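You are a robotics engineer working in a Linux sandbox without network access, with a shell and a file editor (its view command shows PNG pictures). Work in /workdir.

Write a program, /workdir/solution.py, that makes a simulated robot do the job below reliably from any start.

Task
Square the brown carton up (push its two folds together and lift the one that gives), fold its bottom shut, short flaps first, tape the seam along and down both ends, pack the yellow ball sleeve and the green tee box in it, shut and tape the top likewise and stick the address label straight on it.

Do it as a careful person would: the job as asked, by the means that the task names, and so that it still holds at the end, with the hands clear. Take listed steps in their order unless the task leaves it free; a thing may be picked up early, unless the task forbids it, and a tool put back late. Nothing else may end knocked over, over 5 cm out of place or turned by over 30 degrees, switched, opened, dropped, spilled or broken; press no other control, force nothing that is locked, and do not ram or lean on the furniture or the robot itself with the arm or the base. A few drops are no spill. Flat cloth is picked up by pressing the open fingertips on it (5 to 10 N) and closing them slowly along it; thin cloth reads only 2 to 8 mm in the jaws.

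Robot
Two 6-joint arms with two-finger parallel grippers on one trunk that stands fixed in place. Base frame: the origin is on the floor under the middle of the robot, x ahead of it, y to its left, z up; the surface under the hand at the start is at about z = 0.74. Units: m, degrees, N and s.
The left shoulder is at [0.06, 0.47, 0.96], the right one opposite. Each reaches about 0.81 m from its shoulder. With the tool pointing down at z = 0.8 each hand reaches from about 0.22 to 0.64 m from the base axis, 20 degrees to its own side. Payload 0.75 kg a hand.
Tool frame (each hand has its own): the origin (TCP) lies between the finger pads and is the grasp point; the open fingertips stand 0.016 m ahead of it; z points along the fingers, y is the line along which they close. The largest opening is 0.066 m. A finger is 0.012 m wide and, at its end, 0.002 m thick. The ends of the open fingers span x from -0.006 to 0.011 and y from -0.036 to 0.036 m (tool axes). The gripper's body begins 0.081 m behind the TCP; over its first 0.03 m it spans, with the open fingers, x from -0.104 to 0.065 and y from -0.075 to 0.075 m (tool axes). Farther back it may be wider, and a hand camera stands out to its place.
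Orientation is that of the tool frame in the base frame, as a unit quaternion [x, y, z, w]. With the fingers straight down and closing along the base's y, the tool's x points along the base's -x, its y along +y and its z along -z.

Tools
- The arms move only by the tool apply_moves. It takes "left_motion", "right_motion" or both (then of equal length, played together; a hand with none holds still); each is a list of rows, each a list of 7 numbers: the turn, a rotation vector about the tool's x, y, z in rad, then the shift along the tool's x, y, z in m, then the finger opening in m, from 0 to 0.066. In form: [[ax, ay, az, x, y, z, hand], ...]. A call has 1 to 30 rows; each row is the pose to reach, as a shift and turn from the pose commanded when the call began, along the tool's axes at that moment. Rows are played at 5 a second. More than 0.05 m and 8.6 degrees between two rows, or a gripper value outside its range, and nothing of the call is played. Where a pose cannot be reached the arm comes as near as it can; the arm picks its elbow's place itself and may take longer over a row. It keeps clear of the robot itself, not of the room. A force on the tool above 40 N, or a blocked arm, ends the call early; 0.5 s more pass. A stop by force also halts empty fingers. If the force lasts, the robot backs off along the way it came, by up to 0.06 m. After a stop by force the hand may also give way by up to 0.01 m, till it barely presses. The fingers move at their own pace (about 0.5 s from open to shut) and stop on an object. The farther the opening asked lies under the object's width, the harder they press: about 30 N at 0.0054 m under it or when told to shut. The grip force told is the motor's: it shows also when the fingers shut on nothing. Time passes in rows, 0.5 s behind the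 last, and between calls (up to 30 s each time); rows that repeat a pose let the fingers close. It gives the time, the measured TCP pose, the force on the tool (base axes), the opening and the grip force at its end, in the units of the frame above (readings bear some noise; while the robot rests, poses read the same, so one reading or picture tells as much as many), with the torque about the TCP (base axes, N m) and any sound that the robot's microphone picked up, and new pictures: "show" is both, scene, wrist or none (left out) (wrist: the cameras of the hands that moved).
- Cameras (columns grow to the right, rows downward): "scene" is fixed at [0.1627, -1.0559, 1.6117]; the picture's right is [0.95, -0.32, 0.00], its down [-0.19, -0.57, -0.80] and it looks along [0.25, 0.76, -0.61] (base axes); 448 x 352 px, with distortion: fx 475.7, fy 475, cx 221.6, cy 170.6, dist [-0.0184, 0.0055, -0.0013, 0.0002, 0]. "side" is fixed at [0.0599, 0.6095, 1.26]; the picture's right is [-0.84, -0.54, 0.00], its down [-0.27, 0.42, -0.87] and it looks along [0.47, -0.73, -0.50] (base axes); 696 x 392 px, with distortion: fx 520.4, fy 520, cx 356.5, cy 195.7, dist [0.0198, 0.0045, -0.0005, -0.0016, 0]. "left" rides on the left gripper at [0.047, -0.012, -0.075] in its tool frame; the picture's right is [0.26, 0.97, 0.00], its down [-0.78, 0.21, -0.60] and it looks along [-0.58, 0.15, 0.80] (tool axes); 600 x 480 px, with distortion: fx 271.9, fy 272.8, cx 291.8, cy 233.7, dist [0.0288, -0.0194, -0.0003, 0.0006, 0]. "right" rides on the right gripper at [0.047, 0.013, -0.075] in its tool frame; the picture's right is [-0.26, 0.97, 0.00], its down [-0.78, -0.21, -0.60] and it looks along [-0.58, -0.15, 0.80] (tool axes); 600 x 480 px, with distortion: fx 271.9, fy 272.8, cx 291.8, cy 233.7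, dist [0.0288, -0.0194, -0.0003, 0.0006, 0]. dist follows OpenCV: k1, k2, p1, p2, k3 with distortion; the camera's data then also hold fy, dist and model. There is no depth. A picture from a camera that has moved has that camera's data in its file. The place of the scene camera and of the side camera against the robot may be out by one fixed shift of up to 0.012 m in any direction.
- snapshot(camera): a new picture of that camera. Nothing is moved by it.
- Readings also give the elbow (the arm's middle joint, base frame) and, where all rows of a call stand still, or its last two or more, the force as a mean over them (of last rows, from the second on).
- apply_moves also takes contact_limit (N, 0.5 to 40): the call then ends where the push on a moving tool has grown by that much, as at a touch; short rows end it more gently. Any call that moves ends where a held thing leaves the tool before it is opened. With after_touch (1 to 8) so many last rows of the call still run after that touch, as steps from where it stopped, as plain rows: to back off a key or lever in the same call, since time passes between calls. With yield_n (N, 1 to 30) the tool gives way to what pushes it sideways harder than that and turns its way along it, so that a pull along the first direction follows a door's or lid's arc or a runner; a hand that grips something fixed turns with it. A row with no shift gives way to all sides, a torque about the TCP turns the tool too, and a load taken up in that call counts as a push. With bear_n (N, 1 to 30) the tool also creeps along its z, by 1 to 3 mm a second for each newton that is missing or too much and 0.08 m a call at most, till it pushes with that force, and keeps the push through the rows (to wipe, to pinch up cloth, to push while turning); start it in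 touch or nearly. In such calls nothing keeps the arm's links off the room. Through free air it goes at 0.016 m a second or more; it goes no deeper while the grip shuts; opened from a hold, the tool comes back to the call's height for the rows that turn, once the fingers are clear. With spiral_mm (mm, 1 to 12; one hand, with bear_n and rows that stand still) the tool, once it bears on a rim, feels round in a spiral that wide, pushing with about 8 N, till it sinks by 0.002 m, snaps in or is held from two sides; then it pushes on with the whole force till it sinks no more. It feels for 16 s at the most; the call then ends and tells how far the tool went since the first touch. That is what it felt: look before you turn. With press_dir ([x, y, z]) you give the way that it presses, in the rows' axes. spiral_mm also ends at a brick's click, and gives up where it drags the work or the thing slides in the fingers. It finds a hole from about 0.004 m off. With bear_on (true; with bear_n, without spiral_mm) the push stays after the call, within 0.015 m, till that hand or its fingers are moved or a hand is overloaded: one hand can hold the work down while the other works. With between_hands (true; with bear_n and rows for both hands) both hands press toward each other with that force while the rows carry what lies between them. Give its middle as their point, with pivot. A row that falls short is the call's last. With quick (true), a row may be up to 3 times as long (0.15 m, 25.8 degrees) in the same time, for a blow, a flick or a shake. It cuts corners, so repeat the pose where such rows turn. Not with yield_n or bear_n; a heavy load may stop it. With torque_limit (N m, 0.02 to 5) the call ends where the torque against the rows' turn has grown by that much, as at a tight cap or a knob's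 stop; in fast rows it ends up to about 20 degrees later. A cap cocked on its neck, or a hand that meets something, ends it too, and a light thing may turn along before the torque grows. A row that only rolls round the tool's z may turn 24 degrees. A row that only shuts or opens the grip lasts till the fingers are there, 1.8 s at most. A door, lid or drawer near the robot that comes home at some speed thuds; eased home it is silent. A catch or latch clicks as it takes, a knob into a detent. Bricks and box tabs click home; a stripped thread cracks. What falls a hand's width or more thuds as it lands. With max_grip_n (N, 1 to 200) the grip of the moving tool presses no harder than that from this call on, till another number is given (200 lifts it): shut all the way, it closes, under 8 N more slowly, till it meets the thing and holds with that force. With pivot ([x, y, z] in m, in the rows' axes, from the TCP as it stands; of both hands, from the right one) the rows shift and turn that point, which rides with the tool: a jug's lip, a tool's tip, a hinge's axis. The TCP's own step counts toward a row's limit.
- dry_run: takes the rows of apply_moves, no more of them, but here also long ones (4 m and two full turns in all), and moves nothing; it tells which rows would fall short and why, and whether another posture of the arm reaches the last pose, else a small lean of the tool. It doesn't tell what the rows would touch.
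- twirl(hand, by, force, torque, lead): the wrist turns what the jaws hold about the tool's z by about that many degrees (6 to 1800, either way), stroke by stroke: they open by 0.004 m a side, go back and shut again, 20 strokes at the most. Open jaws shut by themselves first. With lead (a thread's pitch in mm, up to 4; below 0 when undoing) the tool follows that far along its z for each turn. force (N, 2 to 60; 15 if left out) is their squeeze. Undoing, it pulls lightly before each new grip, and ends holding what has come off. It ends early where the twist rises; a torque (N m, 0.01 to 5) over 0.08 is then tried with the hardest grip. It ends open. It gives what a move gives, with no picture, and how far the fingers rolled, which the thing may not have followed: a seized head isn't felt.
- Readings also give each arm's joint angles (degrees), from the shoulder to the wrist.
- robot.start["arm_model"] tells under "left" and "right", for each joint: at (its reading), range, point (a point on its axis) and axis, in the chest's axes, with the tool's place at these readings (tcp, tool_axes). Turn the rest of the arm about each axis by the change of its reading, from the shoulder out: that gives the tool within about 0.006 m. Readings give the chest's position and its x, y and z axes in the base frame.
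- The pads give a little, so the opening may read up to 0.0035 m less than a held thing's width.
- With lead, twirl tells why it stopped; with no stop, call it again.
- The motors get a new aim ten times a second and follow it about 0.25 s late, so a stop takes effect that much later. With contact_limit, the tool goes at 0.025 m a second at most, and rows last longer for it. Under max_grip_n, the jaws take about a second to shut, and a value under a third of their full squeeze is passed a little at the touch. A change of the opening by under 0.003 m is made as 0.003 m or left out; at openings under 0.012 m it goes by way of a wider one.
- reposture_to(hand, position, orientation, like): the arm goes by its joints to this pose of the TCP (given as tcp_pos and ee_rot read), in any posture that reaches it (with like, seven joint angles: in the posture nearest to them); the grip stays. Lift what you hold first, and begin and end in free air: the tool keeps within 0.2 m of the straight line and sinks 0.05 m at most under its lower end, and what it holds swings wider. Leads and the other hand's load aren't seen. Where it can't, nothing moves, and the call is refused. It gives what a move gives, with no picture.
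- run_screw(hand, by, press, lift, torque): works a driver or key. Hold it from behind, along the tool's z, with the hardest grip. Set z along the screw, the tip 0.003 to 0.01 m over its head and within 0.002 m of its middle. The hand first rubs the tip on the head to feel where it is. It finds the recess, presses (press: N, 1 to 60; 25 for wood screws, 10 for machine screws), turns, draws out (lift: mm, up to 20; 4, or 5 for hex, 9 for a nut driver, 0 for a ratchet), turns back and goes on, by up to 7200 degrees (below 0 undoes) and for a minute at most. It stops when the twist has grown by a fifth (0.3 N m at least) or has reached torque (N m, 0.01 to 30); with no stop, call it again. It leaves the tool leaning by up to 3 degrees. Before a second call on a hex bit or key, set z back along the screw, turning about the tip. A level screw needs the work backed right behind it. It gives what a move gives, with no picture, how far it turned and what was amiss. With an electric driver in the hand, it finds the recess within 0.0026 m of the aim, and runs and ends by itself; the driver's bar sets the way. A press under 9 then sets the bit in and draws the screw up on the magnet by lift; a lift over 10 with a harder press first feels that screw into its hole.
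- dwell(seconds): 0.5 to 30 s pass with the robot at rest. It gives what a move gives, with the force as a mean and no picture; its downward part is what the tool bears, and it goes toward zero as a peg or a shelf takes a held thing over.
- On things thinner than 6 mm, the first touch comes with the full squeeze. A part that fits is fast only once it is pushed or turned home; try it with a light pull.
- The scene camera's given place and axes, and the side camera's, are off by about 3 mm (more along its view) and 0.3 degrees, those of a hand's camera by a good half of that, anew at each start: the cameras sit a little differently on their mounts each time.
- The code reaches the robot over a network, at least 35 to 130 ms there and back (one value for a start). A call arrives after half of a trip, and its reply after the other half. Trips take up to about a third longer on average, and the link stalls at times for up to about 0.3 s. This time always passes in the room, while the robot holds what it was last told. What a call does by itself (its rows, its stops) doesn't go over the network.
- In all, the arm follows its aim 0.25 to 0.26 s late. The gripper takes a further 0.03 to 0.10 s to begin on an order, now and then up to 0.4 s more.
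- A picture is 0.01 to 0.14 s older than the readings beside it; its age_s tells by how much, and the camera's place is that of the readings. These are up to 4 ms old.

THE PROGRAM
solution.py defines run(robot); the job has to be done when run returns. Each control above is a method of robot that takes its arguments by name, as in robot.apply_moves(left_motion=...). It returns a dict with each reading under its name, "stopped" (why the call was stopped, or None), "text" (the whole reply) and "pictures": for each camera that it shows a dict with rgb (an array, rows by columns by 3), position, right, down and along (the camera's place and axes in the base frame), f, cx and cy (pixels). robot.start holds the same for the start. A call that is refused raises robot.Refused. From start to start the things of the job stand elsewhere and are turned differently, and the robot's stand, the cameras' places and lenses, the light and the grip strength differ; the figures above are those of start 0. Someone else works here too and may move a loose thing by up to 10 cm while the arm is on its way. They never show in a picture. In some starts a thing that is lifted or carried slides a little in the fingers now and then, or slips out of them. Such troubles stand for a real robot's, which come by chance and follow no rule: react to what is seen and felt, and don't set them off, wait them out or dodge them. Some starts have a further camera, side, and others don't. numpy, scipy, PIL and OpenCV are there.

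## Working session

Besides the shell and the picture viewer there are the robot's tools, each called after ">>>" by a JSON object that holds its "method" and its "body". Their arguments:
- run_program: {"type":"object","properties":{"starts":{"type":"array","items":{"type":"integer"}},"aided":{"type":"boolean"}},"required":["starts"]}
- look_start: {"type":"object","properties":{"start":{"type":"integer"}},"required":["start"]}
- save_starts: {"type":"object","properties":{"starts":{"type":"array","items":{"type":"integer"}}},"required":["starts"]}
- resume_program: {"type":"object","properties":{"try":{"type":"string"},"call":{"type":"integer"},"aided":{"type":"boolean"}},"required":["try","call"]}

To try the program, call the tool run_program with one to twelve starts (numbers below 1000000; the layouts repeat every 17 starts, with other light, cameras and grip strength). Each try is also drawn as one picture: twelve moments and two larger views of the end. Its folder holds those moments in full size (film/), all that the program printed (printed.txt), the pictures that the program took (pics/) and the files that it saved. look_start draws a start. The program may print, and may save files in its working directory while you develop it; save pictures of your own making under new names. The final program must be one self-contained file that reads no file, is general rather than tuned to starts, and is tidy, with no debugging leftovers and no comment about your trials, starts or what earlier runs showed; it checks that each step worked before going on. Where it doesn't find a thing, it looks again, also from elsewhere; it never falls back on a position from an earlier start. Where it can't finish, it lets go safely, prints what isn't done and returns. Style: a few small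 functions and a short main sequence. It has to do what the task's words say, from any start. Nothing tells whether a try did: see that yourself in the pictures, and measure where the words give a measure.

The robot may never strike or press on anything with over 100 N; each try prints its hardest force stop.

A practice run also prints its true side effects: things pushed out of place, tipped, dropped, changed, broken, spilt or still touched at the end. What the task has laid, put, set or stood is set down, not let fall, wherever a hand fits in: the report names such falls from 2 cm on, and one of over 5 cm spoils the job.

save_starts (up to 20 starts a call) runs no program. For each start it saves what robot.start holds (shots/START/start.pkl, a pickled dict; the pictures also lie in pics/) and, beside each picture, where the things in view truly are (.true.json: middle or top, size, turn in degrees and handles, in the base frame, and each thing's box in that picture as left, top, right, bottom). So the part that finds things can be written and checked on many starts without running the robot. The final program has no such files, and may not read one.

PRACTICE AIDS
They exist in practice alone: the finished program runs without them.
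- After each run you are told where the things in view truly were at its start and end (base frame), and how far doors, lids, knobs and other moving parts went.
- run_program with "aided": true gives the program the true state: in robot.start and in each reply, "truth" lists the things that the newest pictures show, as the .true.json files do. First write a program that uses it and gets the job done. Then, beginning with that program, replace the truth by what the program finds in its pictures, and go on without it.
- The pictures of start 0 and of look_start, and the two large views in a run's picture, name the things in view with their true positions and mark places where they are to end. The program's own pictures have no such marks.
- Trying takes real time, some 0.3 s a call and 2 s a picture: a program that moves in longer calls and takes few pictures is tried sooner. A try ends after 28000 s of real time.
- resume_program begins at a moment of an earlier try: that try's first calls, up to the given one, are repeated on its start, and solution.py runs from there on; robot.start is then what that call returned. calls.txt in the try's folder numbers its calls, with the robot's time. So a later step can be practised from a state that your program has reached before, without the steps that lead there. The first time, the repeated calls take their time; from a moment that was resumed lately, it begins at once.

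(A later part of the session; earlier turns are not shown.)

```bash
cd /workdir/new && sed -n 370,720p e_steps.py; cat f_main.py
```

```text
    arm.begin(lambda: [hand(WALL - 0.04, 0.02), hand(WALL, TAPE_START, 8), hand(WALL, TAPE_START, 8, 18), hand(WALL, 0.012),
                       hand(TAPE_END, 0.012), hand(TAPE_END, 0.11, -25)], work=carton, look=False)
    rig.locate(carton, rig.gun)
    arm.move(hand(WALL - 0.04, 0.02), hand(WALL - 0.02, TAPE_START, 8))
    arm.push = 4 * carton.T[:3, 0]
    for pry in range(8, 24, 3):
        arm.move(hand(WALL, TAPE_START, 8, pry), step=0.005)
        if rig.heard("rip"):
            break
    arm.move(hand(WALL, TAPE_START, 8, pry + 2), hand(WALL, 0.002, 8, pry + 2), step=0.003)
    arm.push = np.zeros(3)
    arm.move(hand(WALL - 0.003, 0.004, 8), hand(WALL, 0.026, 4), step=0.005)


def roll_along(rig, carton):
    """Roll the tape on along the seam to beyond its middle, and cut it."""
    arm, hand = rig.right, partial(rolling, rig)
    rig.locate(carton, rig.gun)
    arm.move(hand(WALL + 0.024, 0.024), hand(WALL + 0.024, 0.016), step=0.005)
    offset = arm.press(-9 * Z, hand(WALL + 0.024, ROLLER_RADIUS))
    arm.move(moved(hand(TAPE_END, ROLLER_RADIUS), offset), step=0.008)
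    arm.push = np.zeros(3)
    arm.move(hand(TAPE_END, 0.04), hand(TAPE_END, 0.11, -25), step=0.01)
    rig.locate(carton, rig.gun)


def tape_strip(rig, gun):
    """Lay a strip from the right wall to beyond the seam's middle, while the left hand holds the flaps down."""
    take_gun(rig, gun)
    roll_up(rig, rig.carton)
    roll_along(rig, rig.carton)
    put_down(rig.right, rig.right.origin)
    rig.right.watch(rig.carton)
    top = grid(np.arange(-0.1, 0.015, 0.005), (-0.01, 0.01), TOP + 0.001)
    wall = np.array([[-LENGTH / 2 - CARD - 0.001, y, TOP - down] for y in (-0.01, 0.01) for down in np.arange(0.005, 0.04, 0.004)])
    if min(rig.shows(TAPE, at(rig.carton.T, points)) for points in (top, wall)) < 0.85:
        raise Failed("the tape has gaps")


def squeeze(rig, carton, way, holds, options, force, dislike=None):
    """Squeeze the carton between the hands and lead it along way(); a hold gives a hand's pose on it at a step of that."""
    hands = []
    for arm, grip in zip(rig.arms, holds):
        def path(*option):
            return [T @ grip(k, *option, off) for k, T, off in
                    [(0, way()[0], 0.05), *[(k, T, 0) for k, T in enumerate(way())], (-1, way()[-1], 0.05)]]

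        option = arm.begin(path, options, carton, OPEN, boxes=arm.obstacles(carton), dislike=dislike)
        hands.append(lambda k, off, grip=grip, option=option: carton.T @ grip(k, *option, off))
    rig.both(*[[hand(0, off) for hand in hands] for off in (0.05, 0.004)], step=0.01)
    for k, carton.T in [(0, carton.T), *enumerate(way())]:
        pair = [hand(k, 0) for hand in hands]
        rig.right.push = force * unit((at(pair[0], 0.016 * Z) - at(pair[1], 0.016 * Z)) * [1, 1, 0])
        rig.left.push = -rig.right.push
        rig.both(pair, step=0.012, turn=4)
    rig.left.push = rig.right.push = np.zeros(3)
    rig.both([hand(-1, 0.006) for hand in hands], step=0.003)
    rig.both([hand(-1, 0.05) for hand in hands], step=0.01)


def at_corner(out, _, roll, lean, k, off):
    """The open fingertips astride one of the carton's upright edges; `out` is the level way out of that corner."""
    R = rot(out, roll) @ axes(tilt(-out, 90 - lean), y=k * np.cross(Z, out))
    inward = OPEN / 2 * np.cos(np.radians(roll)) - 0.007 * np.sin(np.radians(lean))
    corner = np.sign(out) * [LENGTH / 2 + CARD, WIDTH / 2 + CARD, 0] + (HEIGHT / 2 - 0.016 - OPEN / 2 * abs(R[2, 1])) * Z
    return tool(corner + (off - inward) * out, R[:, 2], y=R[:, 1])


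def turn(rig, carton, to):
    """Turn the shut carton on the bench to this angle, by two opposite corners."""
    def way():
        return [blend(carton.T, carton.placed(swung(rig.bench, rot(Z, to))).T, s) for s in np.linspace(0, 1, 5)]

    out = max(map(heading, (45, 135, 225, 315)), key=lambda corner: way()[2][1, :3] @ corner)
    squeeze(rig, carton, way, [partial(at_corner, out), partial(at_corner, -out)],
            list(product(range(-45, 46, 15), (35, 50, 62, 72), (1, -1))), 6,
            lambda roll, lean, k: abs(roll) / 200 + abs(lean - 45) / 100)
    seek(rig, carton, rig.arms)
    if angle(carton.T, swung(rig.bench, rot(Z, to))) > 12:
        raise Failed("the carton did not turn far enough")


def hold_shut(rig, carton):
    press_flaps(rig, carton, on_flaps(rig, carton, ((0, 0.05), (0, 0.003)))[1])


def tape(rig, carton):
    """Tape the seam in two halves, with a half turn of the carton between them."""
    carton.spread = RACKING
    attempt(tape_strip, rig, rig.gun, arms=[rig.right])
    rig.left.lift_off()
    attempt(turn, rig, carton, 90)
    attempt(turn, rig, carton, 180)
    carton.T = carton.T @ pose(R=rot(Z, 180))
    attempt(hold_shut, rig, carton)
    attempt(tape_strip, rig, rig.gun, arms=[rig.right])
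    rig.left.lift_off()


def flip(rig, carton):
    """Turn the carton over about its seam, between the open fingertips of both hands."""
    turns = np.linspace(0, 180, 7)
    leans = 11 * np.cos(np.radians(np.r_[0, turns, 180]))

    def way():
        over = [swung(rig.bench, rot(Y, a)) for a in turns]
        return [carton.T, *[moved(T, 0.195 * Z) for T in over], moved(over[-1], (TOP - 0.002) * Z)]

    def on_wall(side, step, k, off):
        tip = np.array([0, -CARD - off - 0.007 * abs(np.sin(np.radians(leans[step]))), -0.008])
        return carton.wall(side) @ tool(tip, rot(X, -leans[step]) @ Y, y=k * X)

    squeeze(rig, carton, way, [partial(on_wall, 0), partial(on_wall, 1)], [(1,), (-1,)], 10)
    vars(carton).update(vars(carton.placed(rig.bench, skew=90.0, upper=np.zeros(4), lower=np.full(4, 90.0))),
                        spread=FLAPPING * (np.arange(11) != 6))
    seek(rig, carton, rig.arms)


# ---------------------------------------------------------------- the goods

def astride(thing, along, lean, turn_by, depth=0.016):
    """The tool's pose in the frame of one of the goods, with the jaws on its long sides."""
    (_, half), = thing.bright
    return pose(R=rot(Z, turn_by)) @ tool(np.array([along * (half[0] - 0.016), 0, half[2] - depth]), tilt(X, lean), x=-X)


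def pick(arm, thing, grips):
    """Take one of the goods by the best of these grips, and lift it."""
    def path(*grip):
        return from_above(thing.T @ astride(thing, *grip))

    above, taken = path(*arm.begin(path, grips, thing, OPEN, dislike=lambda along, lean, *_: abs(lean) / 200 + abs(along) / 4))
    across = 2 * thing.bright[0][1][1]
    arm.grasp(taken, 15, across - 0.006, across + 0.002)
    arm.take(thing)
    arm.move(above, step=0.015)


def unfit(rig, thing, T):
    """How badly this place suits one of the goods while the carton is worked on."""
    boxes = carried(T, thing.parts())
    x, y, _ = corners(boxes).T
    return (lacking(gap(boxes, rig.work_room), 0.02) ** 0.5 + lacking(gap(boxes, rig.boxes(thing)), 0.04)
            + lacking(min(x.min() - rig.near_edge, rig.left_end - y.max()), 0.012)
            + lacking(0.62 - np.linalg.norm((T[:3, 3] - SHOULDER["left"])[:2]), 0.05) ** 0.5)


def park(rig, thing):
    """Move one of the goods out of the way; where the left hand cannot reach it, the right one passes it on."""
    grips = list(product((0,), range(-45, 46, 15), (0, 180), (0.02,)))
    places = [(pose(p, rot(Z, a)),) for a in range(0, 360, 45)
              for p in grid(np.arange(0.25, 0.64, 0.03), np.arange(-0.02, 0.5, 0.03), thing.T[2, 3])]
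    for arm in (rig.left, rig.right, rig.left):
        cost, *_ = arm.choose(lambda *grip: from_above(thing.T @ astride(thing, *grip)), grips, thing)
        if cost < 2.5 and unfit(rig, thing, thing.T) > 0.3:
            pick(arm, thing, grips)
            _, place, _ = arm.choose(lambda T: from_above(T @ inv(arm.in_hand)), places,
                                     dislike=lambda T: 4 * unfit(rig, thing, T) + np.linalg.norm(T[:2, 3] - [0.42, 0.28]))
            put_down(arm, *place or [arm.origin])
            rig.locate(thing)
            if arm is rig.right:
                arm.watch(rig.carton)
    if unfit(rig, thing, thing.T) > 1.5:
        raise Failed(f"the {thing.name} is still in the way")


def pack(rig, thing, along, roll, incline):
    """Lay one of the goods across the carton's floor. The hand only fits in leaning, with its fingers near the far wall."""
    arm, carton, floor = rig.left, rig.carton, 0.0055 - HEIGHT / 2

    def inside(x, height, yaw=0.0, rolled=0.0):
        R = rot(Z, yaw) @ rot(Y, -rolled)
        return carton.T @ tool(rot(Z, yaw) @ [0, -0.052, 0] + [x, 0, floor + height], R @ tilt(-Y, 32), x=R @ Y)

    def path(yaw):
        return [inside(0, 0.25, yaw), inside(0, 0.175, yaw), inside(0, 0.165), inside(along, 0.1, 0, roll), inside(along, 0.05, 0, roll)]

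    pick(arm, thing, [(1, 32 - incline, a) for a in (0, 180)])
    yaw, = arm.begin(path, [(50,), (-50,)], carton)
    arm.move(*path(yaw), step=0.015)
    arm.shift(-0.025 * Z, contact_limit=7)
    arm.leave(pose(thing.T[:3, 3], axes(Z, x=thing.T[:3, 0])), carton.T[2, 3] + floor)
    arm.jaws(arm.width + 0.011)
    arm.move(inside(along, 0.1, 0, roll), inside(0, 0.15), backed(inside(0, 0.15), 0.08), step=0.015)
    rig.things.remove(thing)


def fill(rig, carton):
    attempt(hold, rig, carton, rig.left, rig.packing_place)
    rig.left.let_go()
    attempt(pack, rig, rig.sleeve, 0.039, 9, 3)
    attempt(pack, rig, rig.tees, -0.023, 0, 12)


# ---------------------------------------------------------------- the label

def on_label(sway, k):
    """The tool's pose in the label's frame, with the jaws over the label's free end."""
    R = rot(Y, 15) @ rot(Z, -sway)
    return tool(np.array([0.015 - LABEL[0] / 2, 0.018 * np.sin(np.radians(sway)), 0]), R @ X, y=k * R @ Z)


def label_place(carton):
    return carton.T @ pose([0, 0.039, TOP], rot(Z, 180))


def laying(place, grip, height, ahead=0.0):
    """The tool's pose while it lowers the label to a place, far end first."""
    held = (0.015 - LABEL[0] / 2) * X
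    return place @ pose(held + [ahead, 0, height], rot(Y, 8)) @ pose(-held) @ on_label(*grip)


def peel(rig, feeder):
    """Take the label from the feeder, with the carton slid out of the way for that; gives the grip."""
    arm, carton = rig.left, rig.carton
    on_bench = label_place(carton.placed(rig.bench))

    def path(*grip):
        T = feeder.T @ on_label(*grip)
        return [backed(T, 0.05), T, *[moved(T, feeder.T[:3, :3] @ by) for by in ([-0.003, 0, 0.015], [-0.023, 0, 0.045], [-0.05, 0, 0.1])]]

    def awkward(place):
        boxes = carton.placed(place).boxes()
        return (arm.choose(path, grips, feeder, arm.obstacles(carton) + boxes)[0] + lacking(gap(boxes, rig.boxes(carton)), 0.03)
                + distance(place, rig.bench))

    grips = [grip for grip in product((0, 20, 35, 50), (1, -1))
             if arm.choose(lambda: [laying(on_bench, grip, 0.005)], work=carton, boxes=FURNITURE)[0] < 3]
    slide(rig, carton, min([moved(rig.bench, -aside * Y) for aside in np.arange(0, 0.32, 0.02)], key=awkward))
    rig.right.watch(carton)
    grip = arm.begin(path, grips, feeder, 0.024, dislike=lambda sway, k: abs(sway - 20) / 100)
    _, taken, *peeled = path(*grip)
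    arm.grasp(taken, 200, -1, 0.003)
    arm.take(Thing("label", WHITE, feeder.bright).placed(feeder.T, floor=None))
    arm.move(*peeled, step=0.005)
    return grip


def stick_label(rig, feeder):
    """Lay the label on a long flap, hold its far half down while the left hand lets go, and press it on."""
    (left, right), carton = rig.arms, rig.carton
    grip = peel(rig, feeder)
    label = left.held
    slide(rig, carton, rig.bench)
    right.watch(carton)
    left.begin(lambda: [laying(label_place(carton), grip, height) for height in (0.09, 0.005)], work=carton)
    left.move(laying(label_place(carton), grip, 0.045))
    label.T = label.T @ pose(-0.007 * Z, rot(Y, 9))
    rig.locate(label, carton, reach=(0.025, 0.025, 0.2))
    place = label_place(carton)
    off = inv(place) @ label.T
    aimed = place @ inv(pose(off[:3, 3] * [1, 1, 0], rot(Z, bearing(off[:, 0]))))
    left.move(laying(aimed, grip, 0.045), laying(aimed, grip, 0.025, 0.004), laying(aimed, grip, 0.005), step=0.005)
    left.leave(place, place[2, 3])

    def pad(x, lean, k):
        return place @ tool(np.array([x, 0, 0.003]), tilt(-X, lean), y=k * Y)

    option = right.begin(lambda *option: from_above(pad(0.03, *option), pad(0, *option)), product((25, 35), (1, -1)), carton,
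                         0.028, look=False)
    offset = right.press(-6 * Z, pad(0.03, *option))
    with suppress(Failed):
        left.move(*[moved(left.aim, 0.004 * Z)] * 2, grip=0.008)
    left.move(moved(left.aim, -0.03 * place[:3, 0]), step=0.004, grip=0.008)
    left.shift(0.05 * Z - 0.05 * place[:3, 0])
    left.watch(carton)
    for x in np.linspace(0.04, -0.04, 7):
        right.push = np.zeros(3)
        right.move(moved(right.aim, 0.006 * Z), moved(pad(x, *option), offset + 0.006 * Z))
        right.push = -8 * Z
        right.move(*[moved(pad(x, *option), offset)] * 2)
    right.lift_off()
    right.watch(carton)
    rig.locate(label, carton)
    return label


def label_carton(rig, carton):
    off = inv(label_place(carton)) @ attempt(stick_label, rig, rig.feeder).T
    if abs(bearing(off[:, 0])) > 8:
        raise Failed("the label lies askew")


# ---------------------------------------------------------------- where to work

def standing(x, y):
    return pose([x, y, TABLE], axes(Z, x=Y))


def turning_room(place):
    return [(place @ pose(0.13 * Z, rot(Z, a)), np.array([0.127, 0.034, 0.13])) for a in range(0, 180, 30)]


def carton_room(place):
    return carried(place, [block([-0.108, -0.078, 0], [0.108, 0.078, 0.18])])


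def best_place(rig, fixed, room, wish):
    """The place near the wished one where the standing carton has its room(place) and stays on the table."""
    def cost(place):
        return (lacking(gap(room(place), fixed), 0.025) + lacking(place[0, 3] - rig.near_edge - 0.07, 0.035)
                + np.abs(place[:2, 3] - wish) @ [2, 4])

    return min([standing(*wish + shift[:2]) for shift in grid(np.arange(-0.12, 0.1, 0.01), np.arange(-0.1, 0.04, 0.01))], key=cost)


def squaring_room(rig, flat):
    """What the flat carton sweeps on its way to where it lies, and what it sweeps as it is squared there."""
    return ([box for s in (0.25, 0.5, 0.75) for box in flat.placed(blend(rig.carton.T, flat.T, s)).boxes()],
            [box for skew in (flat.skew, 90, 135) for box in flat.skewed(skew).boxes()])


def squaring_cost(rig, fixed, place):
    flat = rig.carton.placed(place)
    cost = sum(lacking(gap(boxes, fixed), 0.02) for boxes in squaring_room(rig, flat))
    cost += lacking(min(at(place, [x, 0, 0.04])[0] for x in (-0.2, 0.2)) - rig.near_edge, 0.02)
    cost += angle(place, rig.carton.T) / 100 + distance(place, rig.bench)
    for arm, path, options in (
            (rig.left, lambda: [at_low_fold(flat, 0.012)], [()]),
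            (rig.left, lambda: [on_upper_wall(flat, 90, "left")], [()]),
            (rig.right, lambda: [at_high_fold(flat, skew, 0.012) for skew in (0, 45, 90)], [()]),
            (rig.right, lambda: [on_upper_wall(flat, skew, "right") for skew in (80, 135)], [()]),
            (rig.right, partial(standing_up, flat.skewed(80), rig.bench), STANDING_UP)):
        if cost < 4:
            cost += arm.choose(path, options, boxes=fixed)[0]
        else:
            return np.inf
    return cost


def plan_places(rig):
    """Choose where the carton is folded and taped, packed, and squared, and what room all that takes."""
    things, rig.things = rig.things, [rig.feeder, rig.gun]
    fixed = rig.furniture[1:] + rig.boxes()
    rig.bench = best_place(rig, fixed, turning_room, np.array([0.41, -0.04]))
    rig.packing_place = best_place(rig, fixed, carton_room, np.array([rig.bench[0, 3], 0.03]))
    places = [pose(p, rot(Z, a) @ axes(-X, x=Y)) for a in range(-20, 41, 10)
              for p in grid(np.arange(0.32, 0.52, 0.02), np.arange(-0.32, -0.09, 0.025))]
    rig.squaring_place = min(places, key=partial(squaring_cost, rig, fixed))
    flat, rig.things = rig.carton.placed(rig.squaring_place), things
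    rig.work_room = (turning_room(rig.bench) + carton_room(rig.packing_place) + sum(squaring_room(rig, flat), [])
                     + carried(rig.bench, [block([0, -0.06, 0], [0.32, 0.06, 0.1])])
                     + carried(flat.T @ flat.wall(2), [block([-0.25, 0, -0.06], [0, 0.1, 0.06])]))


def clear_bench(rig, _):
    plan_places(rig)
    for thing in sorted((rig.sleeve, rig.tees), key=lambda thing: -thing.T[1, 3]):
        attempt(park, rig, thing)
    rig.left.watch(rig.carton)


# ---------------------------------------------------------------- the job

JOB = [("clear the bench", clear_bench),
       ("square the carton", partial(attempt, square)),
       ("stand it up", partial(attempt, stand_up)),
       ("shut its bottom", shut),
       ("tape its bottom", tape),
       ("turn it over", partial(attempt, flip)),
       ("pack it", fill),
       ("shut its top", shut),
       ("tape its top", tape),
       ("stick the label on", label_carton)]


def find_things(rig):
    for _ in range(2):
        with suppress(Failed):
            return look_round(rig)
    look_round(rig)


def run(robot):
    rig, done = Rig(robot), 0
    try:
        find_things(rig)
        for _, step in JOB:
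            step(rig, rig.carton)
            done += 1
    except (Failed, robot.Refused) as why:
        print(f"Stopped, as {why}. Not done: {', '.join(what for what, _ in JOB[done:])}.")
        for arm in rig.arms:
            withdraw(arm)
```

```bash
cd /workdir/new && cat h.py mk.py mock.py pl.py lay.py build.sh; cat x2.py; cat ../last.sh; cat /tmp/d6.py
```

```text
# ================================================================ development harness
import base64, builtins, io, pickle, sys, time, traceback, zlib
np.set_printoptions(suppress=True, linewidth=220)
H = type("H", (), dict(calls=0, point=0, skip=None, truth={}, rig=None, locs=[], shares=[], snaps=[], t0=time.process_time()))
LOG = open("log.txt", "w")
NAMES = {"carton": "brown carton", "ball sleeve": "yellow ball sleeve", "tee box": "green tee box", "tape gun": "red tape gun",
         "label feeder": "address label", "label": "address label"}


def print(*a):
    builtins.print(*a, file=LOG, flush=True)


def mm(v):
    return "[" + " ".join("%.0f" % (1000 * x) for x in np.ravel(v)) + "]"


def where(skip=()):
    f, out = sys._getframe(2), []
    while f and len(out) < 2:
        n = f.f_code.co_name
        if n not in skip and n[0] not in "<_" and n not in ("attempt", "run", "begin", "watch", "locate", "seek", "choose"): out.append(n)
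        f = f.f_back
    return "/".join(out[::-1])


class Proxy:
    def __init__(self, robot):
        self.robot, self.start, self.Refused = robot, robot.start, robot.Refused

    def __getattr__(self, name):
        def _call(**k):
            try: reply = getattr(self.robot, name)(**k)
            except self.Refused as e:
                print("  #%d REFUSED" % H.calls, name, str(e)[:200]); raise
            H.calls += 1
            if name == "snapshot": H.snaps.append(H.calls)
            for t in reply.get("truth") or []: H.truth[t["name"]] = dict(t, call=H.calls)
            if name != "snapshot":
                for line in reply["text"].splitlines():
                    if line.startswith("heard") and "rip" not in line or "out of reach" in line: print("  #%d" % H.calls, where(), line[:150])
                if reply.get("stopped"): print("  #%d STOP" % H.calls, where(("play", "move", "both", "shift", "jaws", "repose")), reply["stopped"][:110])
            return reply
        return _call


def live(rig):
    out = {"rig": rig, "left": rig.left, "right": rig.right}
    out.update({"cam_" + c.name: c for c in rig.cameras})
    out.update({n: getattr(rig, n) for n in ("carton", "sleeve", "tees", "feeder", "gun") if hasattr(rig, n)})
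    return out


def dump(rig, extra=None):
    objs = live(rig); ids = {id(o): k for k, o in objs.items()}
    ids.update({id(v): "G" + k for k, v in globals().items() if isinstance(v, Colour) or isinstance(v, type) and v.__module__ == Rig.__module__})
    f = io.BytesIO(); p = pickle.Pickler(f); p.persistent_id = lambda o: ids.get(id(o))
    state = {k: {a: ({x: y for x, y in b.items() if x not in ("pictures", "truth")} if a == "last" else b) for a, b in vars(o).items() if a != "robot"} for k, o in objs.items()}
    p.dump((state, extra))
    return zlib.compress(pickle.dumps(({k: type(o).__name__ for k, o in objs.items()}, f.getvalue())))


def restore(blob, objs=None):
    kinds, data = pickle.loads(zlib.decompress(blob))
    objs = objs or {k: object.__new__(globals()[c]) for k, c in kinds.items()}
    u = pickle.Unpickler(io.BytesIO(data)); u.persistent_load = lambda k: globals()[k[1:]] if k[0] == "G" else objs[k]
    state, extra = u.load()
    for k, v in state.items(): vars(objs[k]).update(v)
    return objs, extra


def checkpoint(name):
    """True if the step is to be skipped."""
    H.point += 1
    if H.skip is not None:
        if H.point < H.skip: return True
        H.skip = None; restore(RESUME, H.objs); H.rig.note(H.rig.robot.dwell(seconds=0.5)); patch(H.rig)
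    elif not MOCK:
        H.rig.note(H.rig.robot.dwell(seconds=0.5))
    if not MOCK: open("state%02d.bin" % H.point, "wb").write(dump(H.rig, (H.point, H.calls, H.job, H.job_point)))
    print("== %d %s #%d t=%.0f cpu=%.0f" % (H.point, name, H.calls, H.rig.last["time"], time.process_time() - H.t0))
    if H.point == STOP: raise KeyboardInterrupt


def flaps():
    g = lambda n: H.truth.get("brown carton " + n)
    a = lambda n: "%3.0f" % g(n)["now"] if g(n) and g(n)["call"] > H.calls - 5 else "  -"
    return "w%s%s b%s t%s" % (a("right wall"), a("left wall"), *["".join(" " + a(f"{s} {w} flap") for s in ("left", "right", "front", "back")) for w in ("bottom", "top")])


def against(thing):
    t = H.truth.get(NAMES[thing.name])
    if not t or t["call"] < H.calls - 5: return ""
    if thing.name == "carton":
        off = min([at(thing.T @ thing.wall(s), [0, -CARD / 2, 0]) - t["centre"] for s in (2, 3)], key=np.linalg.norm)
        return "err %s %.0f %s" % (mm(off), (bearing(thing.T[:3, 0]) - t["yaw"] + 90) % 180 - 90, flaps())
    if thing.name == "tape gun" and not thing.floor:
        d = inv(thing.T)[:3, :3] @ unit(np.array(t["centre"]) - t["handles"][0])
        return "err %s dir %.0f %.0f grip %s %s" % (mm(thing.T[:3, 3] - t["centre"]), bearing(d) - 10.4, np.degrees(d[2]), mm(inv(H.rig.right.in_hand)[:3, 3]), inv(H.rig.right.in_hand)[:3, 2].round(2))
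    return "err %s %.0f tilt %s" % (mm(thing.T[:3, 3] - t["centre"]), (bearing(thing.T[:3, 0]) - t["yaw"] - 90 * ("label" in thing.name) + 90) % 180 - 90, t["tilt"])


def traced():
    _attempt, _locate, _refine, _choose, _begin, _press, _shows, _grasp = attempt, Rig.locate, refine, Arm.choose, Arm.begin, Arm.press, Rig.shows, Arm.grasp

    def _a(step, rig, thing, *more, **k):
        if not checkpoint(step.__name__ + " " + thing.name): return _attempt(step, rig, thing, *more, **k)

    def _r(views, things, others, slack):
        out = _refine(views, things, others, slack); H.shares.append(round(float(out[2]), 2)); H.used = "".join(v.camera.name[:2] + " " for v in views)
        return out

    def _l(rig, *things, **k):
        H.shares, H.snaps, H.used, before, blob = [], [], "", [a.chain.base[:3, 3] for a in rig.arms], dump(rig, (things, k))
        try:
            d = _locate(rig, *things, **k)
        except Failed:
            print("  #%d LOST %s %s" % (H.calls, where(), things[0].name), H.shares, H.used, against(things[0])); raise
        finally:
            H.locs.append((H.calls, H.snaps, blob, dict(H.truth), {a: b for a, b in rig.last.items() if a not in ("pictures", "truth")})); pickle.dump(H.locs, open("locs.pkl", "wb"))
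        c = things[0]
        print("  #%d see %s %s" % (H.calls, where(), c.name), *H.shares, H.used + "d=%.0f" % (d * 1000), *[mm(a.chain.base[:3, 3] - b) for a, b in zip(rig.arms, before)],
              "%s %.0f" % (mm(c.T[:2, 3]), bearing(c.T[:3, 0])), "sk %.0f %s" % (c.skew, c.upper.round().astype(int)) if c.name == "carton" else "", *[against(t) for t in things])
        return d

    def _c(arm, *a, **k):
        H.chosen = _choose(arm, *a, **k)
        if H.chosen[0] > 1.2 and sys._getframe(1).f_code.co_name == "begin" and sys._getframe(3).f_code.co_name != "watch": why(arm, *a, **k)
        return H.chosen

    def _b(arm, *a, **k):
        if H.skip is not None: return
        try: return _begin(arm, *a, **k)
        finally:
            c = H.chosen
            if sys._getframe(1).f_code.co_name != "watch" and (VERBOSE or c[0] > 1): print("  %s %s cost %.2f" % (arm.side[0], where(), c[0]), c[1] if c[1] is None else np.round(c[1], 3).tolist(), c[2] is not None and np.degrees(c[2]).round().astype(int))

    def _p(arm, force, T):
        off = _press(arm, force, T)
        if not MOCK: print("  #%d press %s %s" % (H.calls, arm.side[0], where()), mm(off), np.round(H.rig.last[arm.side + "_wrist_force"]))
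        return off

    def _s(rig, colour, points):
        v = _shows(rig, colour, points); print("  #%d shows %s %.2f" % (H.calls, where(), v)); return v

    def _g(arm, *a):
        try: _grasp(arm, *a)
        finally:
            if not MOCK: print("  #%d grasp %s %s w=%.1f f=%.0f" % (H.calls, arm.side[0], where(("take_flap",)), arm.width * 1000, H.rig.last[arm.side + "_grip_force"]))

    _play = Rig.play
    Rig.play = lambda rig, *a, **k: None if H.skip is not None else _play(rig, *a, **k)
    globals().update(attempt=_a, refine=_r)
    Arm.choose, Arm.begin, Arm.press, Arm.grasp = _c, _b, _p, _g
    if not MOCK: Rig.locate, Rig.shows = _l, _s


def patch(rig):
    pass


RESUME, STOP, MOCK, VERBOSE = None, None, False, True


def run(robot):
    traced(); first = 0
    if RESUME:
        H.objs, (H.skip, H.calls, first, H.point) = restore(RESUME)
        rig = H.rig = H.objs["rig"]; rig.robot = Proxy(robot)
    else:
        rig = H.rig = Rig(Proxy(robot))
    try:
        if not RESUME:
            find_things(rig)
            for t in H.truth.values(): t["call"] = H.calls
            print("edges %.3f %.3f" % (rig.near_edge, rig.left_end), "clutter", [mm(corners([b])[[0, -1]]) for b in rig.furniture[2:]], H.shares)
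            for t in rig.things: print("  ", t.name, mm(t.T[:3, 3]), "%.0f" % bearing(t.T[:3, 0]), against(t)[:22])
        for H.job in range(first, len(JOB)):
            H.job_point, (what, step) = H.point, JOB[H.job]
            if not isinstance(step, partial): checkpoint(what); step(rig, rig.carton)
            else: attempt(*step.args, rig, rig.carton)
            if H.job == 0: print("places", mm(rig.bench[:2, 3]), mm(rig.packing_place[:2, 3]), mm(rig.squaring_place[:2, 3]), "%.0f" % bearing(rig.squaring_place[:3, 0]), *["%s %.0f" % (mm(t.T[:2, 3]), bearing(t.T[:3, 0])) for t in (rig.sleeve, rig.tees)])
        print("DONE #%d t=%.0f cpu=%.0f" % (H.calls, rig.last["time"], time.process_time() - H.t0))
    except KeyboardInterrupt:
        pass
    except Exception:
        print("FAILED #%d" % H.calls, "".join(traceback.format_exc().splitlines(True)[-7:]))
    if not MOCK:
        for c in rig.cameras: rig.robot.snapshot(camera=c.name)
        print("end", flaps())


def why(arm, path, options=((),), work=None, boxes=None, **k):
    """What is in the way of each option."""
    rig = arm.rig; other = rig.arms[arm.side == "left"]
    named = [(t.name, t.boxes()) for t in rig.things if t is not arm.held] + [("furniture%d" % i, [b]) for i, b in enumerate(rig.furniture)] + [("other", other.body(other.goal) + other.front(other.goal))]
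    ways = sorted([(c, i, o, qs) for i, o in enumerate(options) for c, qs in arm.chain.postures(path(*o))], key=lambda w: w[:2])
    print("   why: %d of %d options have postures" % (len({w[1] for w in ways}), len(list(options))))
    for c, i, o, qs in ways[:3]:
        body, front = [b for q in qs for b in arm.body(q)], [b for q in qs for b in arm.front(q)]
        print("   why: %.2f" % c, np.round(o, 3).tolist(), *["%s %s %.0f" % (part, n, 1000 * g) for part, bs in (("body", body), ("front", front)) for n, b in named if (g := gap(bs, b)) < 0.012])
"""mk.py [run_dir point] [stop=N] [extra.py ...]: builds solution.py with the harness, resuming at a checkpoint."""
import sys, subprocess, base64, re, glob
a = sys.argv[1:]; extra = [x for x in a if x.endswith('.py')]; stop = [x for x in a if x.startswith('stop=')]; a = [x for x in a if x not in extra + stop]
tail = ''
if a:
    d = glob.glob(f'/workdir/runs/{a[0]}*')[0]
    tail += 'RESUME = base64.b64decode(%r)\n' % base64.b64encode(open(f'{d}/state{int(a[1]):02d}.bin', 'rb').read()).decode()
    print(d.replace('/workdir/', ''), [l for l in open(d + '/log.txt') if l.startswith(f'== {a[1]} ')])
if stop: tail += f'STOP = {stop[0][5:]}\n'
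open('/tmp/tail.py', 'w').write(tail)
subprocess.run(['/workdir/new/build.sh', 'h.py', *extra, '/tmp/tail.py'])
"""mock.py [-v] layouts...: kinematics-only run of the code base."""
import sys, os, pickle, glob, time, subprocess
V = '-v' in sys.argv; args = [a for a in sys.argv[1:] if a != '-v']
if len(args) > 1:
    from concurrent.futures import ThreadPoolExecutor
    for o in ThreadPoolExecutor(2).map(lambda a: subprocess.run([sys.executable, __file__, a] + ['-v'] * V, capture_output=True, text=True, env=dict(os.environ, OMP_NUM_THREADS='1', OPENBLAS_NUM_THREADS='1')), args): print(o.stdout + o.stderr[-800:], end='', flush=True)
    sys.exit()
n = int(args[0]); os.makedirs(f'/tmp/mock{n}', exist_ok=True); os.chdir(f'/tmp/mock{n}')
for f in sorted(glob.glob('/workdir/new/[a-f]_*.py')) + ['/workdir/new/h.py']: exec(compile(open(f).read(), f, 'exec'))
MOCK, VERBOSE = True, V
st = pickle.load(open(f'/workdir/shots/{n}/start.pkl', 'rb'))
class R:
    class Refused(Exception): pass
    def __init__(s): s.start = st; s.s = dict(st, stopped=None, text=''); s.q = {h: np.radians(np.delete(st[h + '_joint angles'], 2)) for h in SIDES}
    def out(s, dt):
        s.s = dict(s.s, time=s.s['time'] + dt, **{h + '_joint angles': np.insert(np.degrees(q), 2, 0) for h, q in s.q.items()}); return s.s
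    def apply_moves(s, **k):
        for h in SIDES:
            if h + '_motion' in k:
                c = Chain(h); T = c.forward(s.q[h]); rows = k[h + '_motion']
                s.q[h] = c.follow(s.q[h], [T @ pose(w[3:6], turned(w[:3])) for w in rows])[-1]; s.s[h + '_width'] = rows[-1][6] or getattr(s, 'w', 0)
        return s.out(0.5 + len(rows) / 5)
    def reposture_to(s, hand, position, orientation, like): s.q[hand] = np.radians(np.delete(like, 2)); return s.out(2)
    def dwell(s, seconds): return s.out(seconds)
robot = R()
Chain.lag = lambda *a: 0
Rig.locate = lambda *a, **k: 0.0
Rig.shows = lambda *a: 1.0
_grasp0 = Arm.grasp
def _mg(arm, T, force, least, most):
    robot.w = max((least + most) / 2, 0); _grasp0(arm, T, force, least, most); robot.w = 0
Arm.grasp = _mg
def look_round(rig):
    Ts, (rig.near_edge, rig.left_end), rig.furniture = pickle.load(open('/workdir/new/layouts.pkl', 'rb'))[n]
    things = [Carton(), cuboid("ball sleeve", YELLOW, 0.135, 0.046, 0.046), cuboid("tee box", GREEN, 0.095, 0.05, 0.03), label_feeder(), tape_gun()]
    rig.carton, rig.sleeve, rig.tees, rig.feeder, rig.gun = rig.things = [t.placed(T) for t, T in zip(things, Ts)]
    for a in rig.arms: a.repose(HOME)
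run(robot)
builtins.print(f'--- layout {n}\n' + ''.join(l for l in open('log.txt') if V or not l.startswith(('==', '   ', 'edges')) or l.startswith(('    ', '   why'))), end='')
"""Offline planning bench: rig(n) and top views."""
import sys
_a = sys.argv; sys.argv = ['x', '13']
exec(open('/workdir/new/mock.py').read().split("run(robot)\nbuiltins")[0]); sys.argv = _a; print = builtins.print
def rig_of(k):
    global n, st; n = k; st = pickle.load(open(f'/workdir/shots/{n}/start.pkl', 'rb'))
    global robot; robot = R(); rig = Rig(robot); look_round(rig); return rig
def top(rig, extra=(), title=''):
    im = np.full((210, 390, 3), 90, np.uint8); px = lambda p: np.int32(np.column_stack([(0.55 - p[:, 1]) * 300, (0.85 - p[:, 0]) * 300]))
    def fill(bs, col, line=False):
        for b in bs:
            h = cv2.convexHull(px(corners([b]))); cv2.polylines(im, [h], True, col) if line else cv2.fillConvexPoly(im, h, col)
    fill([block([rig.near_edge, -0.8, 0], [1, rig.left_end, 1])], (225, 225, 225)); fill(rig.furniture[1:], (30, 30, 30))
    for t, col in zip((rig.carton, rig.sleeve, rig.tees, rig.feeder, rig.gun), ((150, 110, 60), (220, 220, 0), (0, 150, 0), (60, 60, 110), (200, 40, 30))): fill(t.boxes(), col)
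    for bs, col in extra: fill(bs, col, True)
    cv2.putText(im, title, (3, 14), 0, 0.45, (255, 0, 255)); return im
def sheet(ims, cols=4, out='/workdir/v/a.png'):
    ims = ims + [0 * ims[0]] * (-len(ims) % cols)
    cv2.imwrite(out, np.vstack([np.hstack(ims[k:k + cols]) for k in range(0, len(ims), cols)])[..., ::-1])
"""Adds the layouts of runs (state01.bin) to layouts.pkl; draws layouts."""
exec(open('/workdir/new/off.py').read()); import os
_p = print; os.chdir('/tmp'); exec(open('/workdir/new/h.py').read()); print = _p; os.chdir('/workdir/new')
L = pickle.load(open('layouts.pkl', 'rb'))
for d in glob.glob(f'/workdir/runs/{sys.argv[1]}_*'):
    rig = restore(open(d + '/state01.bin', 'rb').read())[0]['rig']
    L[int(d.split('start')[1]) % 17] = [t.T for t in rig.things], (rig.near_edge, rig.left_end), rig.furniture
pickle.dump(L, open('layouts.pkl', 'wb')); print(sorted(L))
#!/bin/bash
cd /workdir/new; cat [a-f]_*.py "$@" > ../solution.py; python3 -m py_compile ../solution.py


def tr(rig, what):
    rig.robot.snapshot(camera="scene"); t = H.truth["brown carton"]
    print(what, "carton", mm(t["centre"][:2]), t["yaw"], flaps()[:8], *[mm((a.tcp - a.aim)[:3, 3]) for a in rig.arms], *[np.round(rig.last[a.side + "_wrist_force"]) for a in rig.arms])


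def patch(rig):
    arm, c = rig.right, rig.carton
    top = np.r_[c.T[:2, 3], 0.75]
    T = tool(top, tilt(X, 10), x=-X)
    arm.begin(lambda: [moved(T, 0.05 * Z), T], [()], c, 0.0)
    T = moved(T, arm.press(-8 * Z, T)); tr(rig, "pressed")
    for d in (-0.04 * X, -0.04 * X, 0.05 * Y, 0.05 * Y):
        T = moved(T, d); arm.move(T, step=0.01); tr(rig, mm(d))
    arm.lift_off(); rig.locate(c)
    Ts = []
    for arm, spot in zip(rig.arms, ([0.15, 0, 0.04], [-0.15, 0, -0.04])):
        p = np.r_[at(c.T, spot)[:2], 0.748]; u = unit((p - SHOULDER[arm.side]) * [1, 1, 0])
        T = tool(p, tilt(u, 15), x=-u)
        arm.begin(lambda: [moved(T, 0.05 * Z), T], [()], c, 0.0, look=False)
        Ts.append(moved(T, arm.press(-6 * Z, T)))
    tr(rig, "both")
    for a in (10, 20, 30, 20, 10, 0, -10, -20):
        M = swung(c.T, rot(Z, a)) @ inv(c.T)
        rig.both([pose((M @ T)[:3, 3], T[:3, :3]) for T in Ts], step=0.01); tr(rig, str(a))
    raise KeyboardInterrupt
#!/bin/bash
# usage: last.sh [pattern] [cols] [scale]  -> prints log of the newest run, montage of pics in v/a.png
cd /workdir; d=$(ls -d runs/* | sort | tail -1); echo $d
grep -v "^travel" $d/log.txt 2>/dev/null | cut -c1-220 | tail -${N:-70}; tail -8 $d/printed.txt | cut -c1-200
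f=$(ls $d/pics/*.png | grep -v /000_ | grep -E "${1:-.}"); [ -n "$f" ] && python3 mont.py v/a.png ${2:-3} ${3:-0.8} $f
__name__ = 'x'
exec(open('/tmp/d4.py').read())
import json
def load2(d):
    """A survey rebuilt from a run's pictures."""
    n = int(d.split('start')[1]); st = pickle.load(open(f'/workdir/shots/{n}/start.pkl', 'rb'))
    rob = Rob(); rob.start = st; rig = Rig(rob); shots = []; cams = {c.name: c for c in rig.cameras}
    fs = [f for f in sorted(glob.glob(d + '/pics/*.json')) if '/000_' not in f and 'true' not in f][:22 + len(cams)]
    k = {'left': 0, 'right': 0}
    for f in fs:
        j = json.load(open(f)); cam = cams[f.split('_')[-1][:-5]]; qs = {s: HOME for s in SIDES}
        if cam.arm:
            T = pose(j['position'], axes(j['along'], x=j['right'])) @ inv(cam.mount); want = np.radians(SURVEY[cam.name][k[cam.name]]) if k[cam.name] < 11 else HOME; k[cam.name] += 1
            qs[cam.name] = min(cam.arm.nominal.solutions(T), key=lambda q: np.abs(q - want).sum())
        rig.last = dict(st, **{s + '_joint angles': np.insert(np.degrees(q), 2, 0) for s, q in qs.items()})
        shots.append((rig.view(cam).develop({'rgb': cv2.imread(f[:-4] + 'png')[..., ::-1].copy()}), cam.arm and cam.arm.q))
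    return rig, shots
if sys.argv[0].endswith('d6.py'):
  for n in map(int, sys.argv[1:]):
    rig, shots = load2(glob.glob(f'/workdir/runs/075_start{n}')[0]) if n not in (4, 5, 9, 13, 16) else load(n)[:2]
    cal = Calibration(rig, shots); P = cal.matches.places(cal.roughly()); np.save(f'/tmp/pts{n}.npy', P); print(n, len(P))
```

```bash
cd /workdir; ls runs | tail -30
```

```text
065_start13
066_start13
067_start13
068_start13
069_start13
070_start13
071_start13
071_start16
071_start2
071_start5
072_start13
072_start16
072_start4
072_start5
072_start9
073_start13
074_start13
075_start0
075_start1
075_start10
075_start11
075_start12
075_start14
075_start15
075_start2
075_start3
075_start6
075_start7
075_start8
076_start13
```

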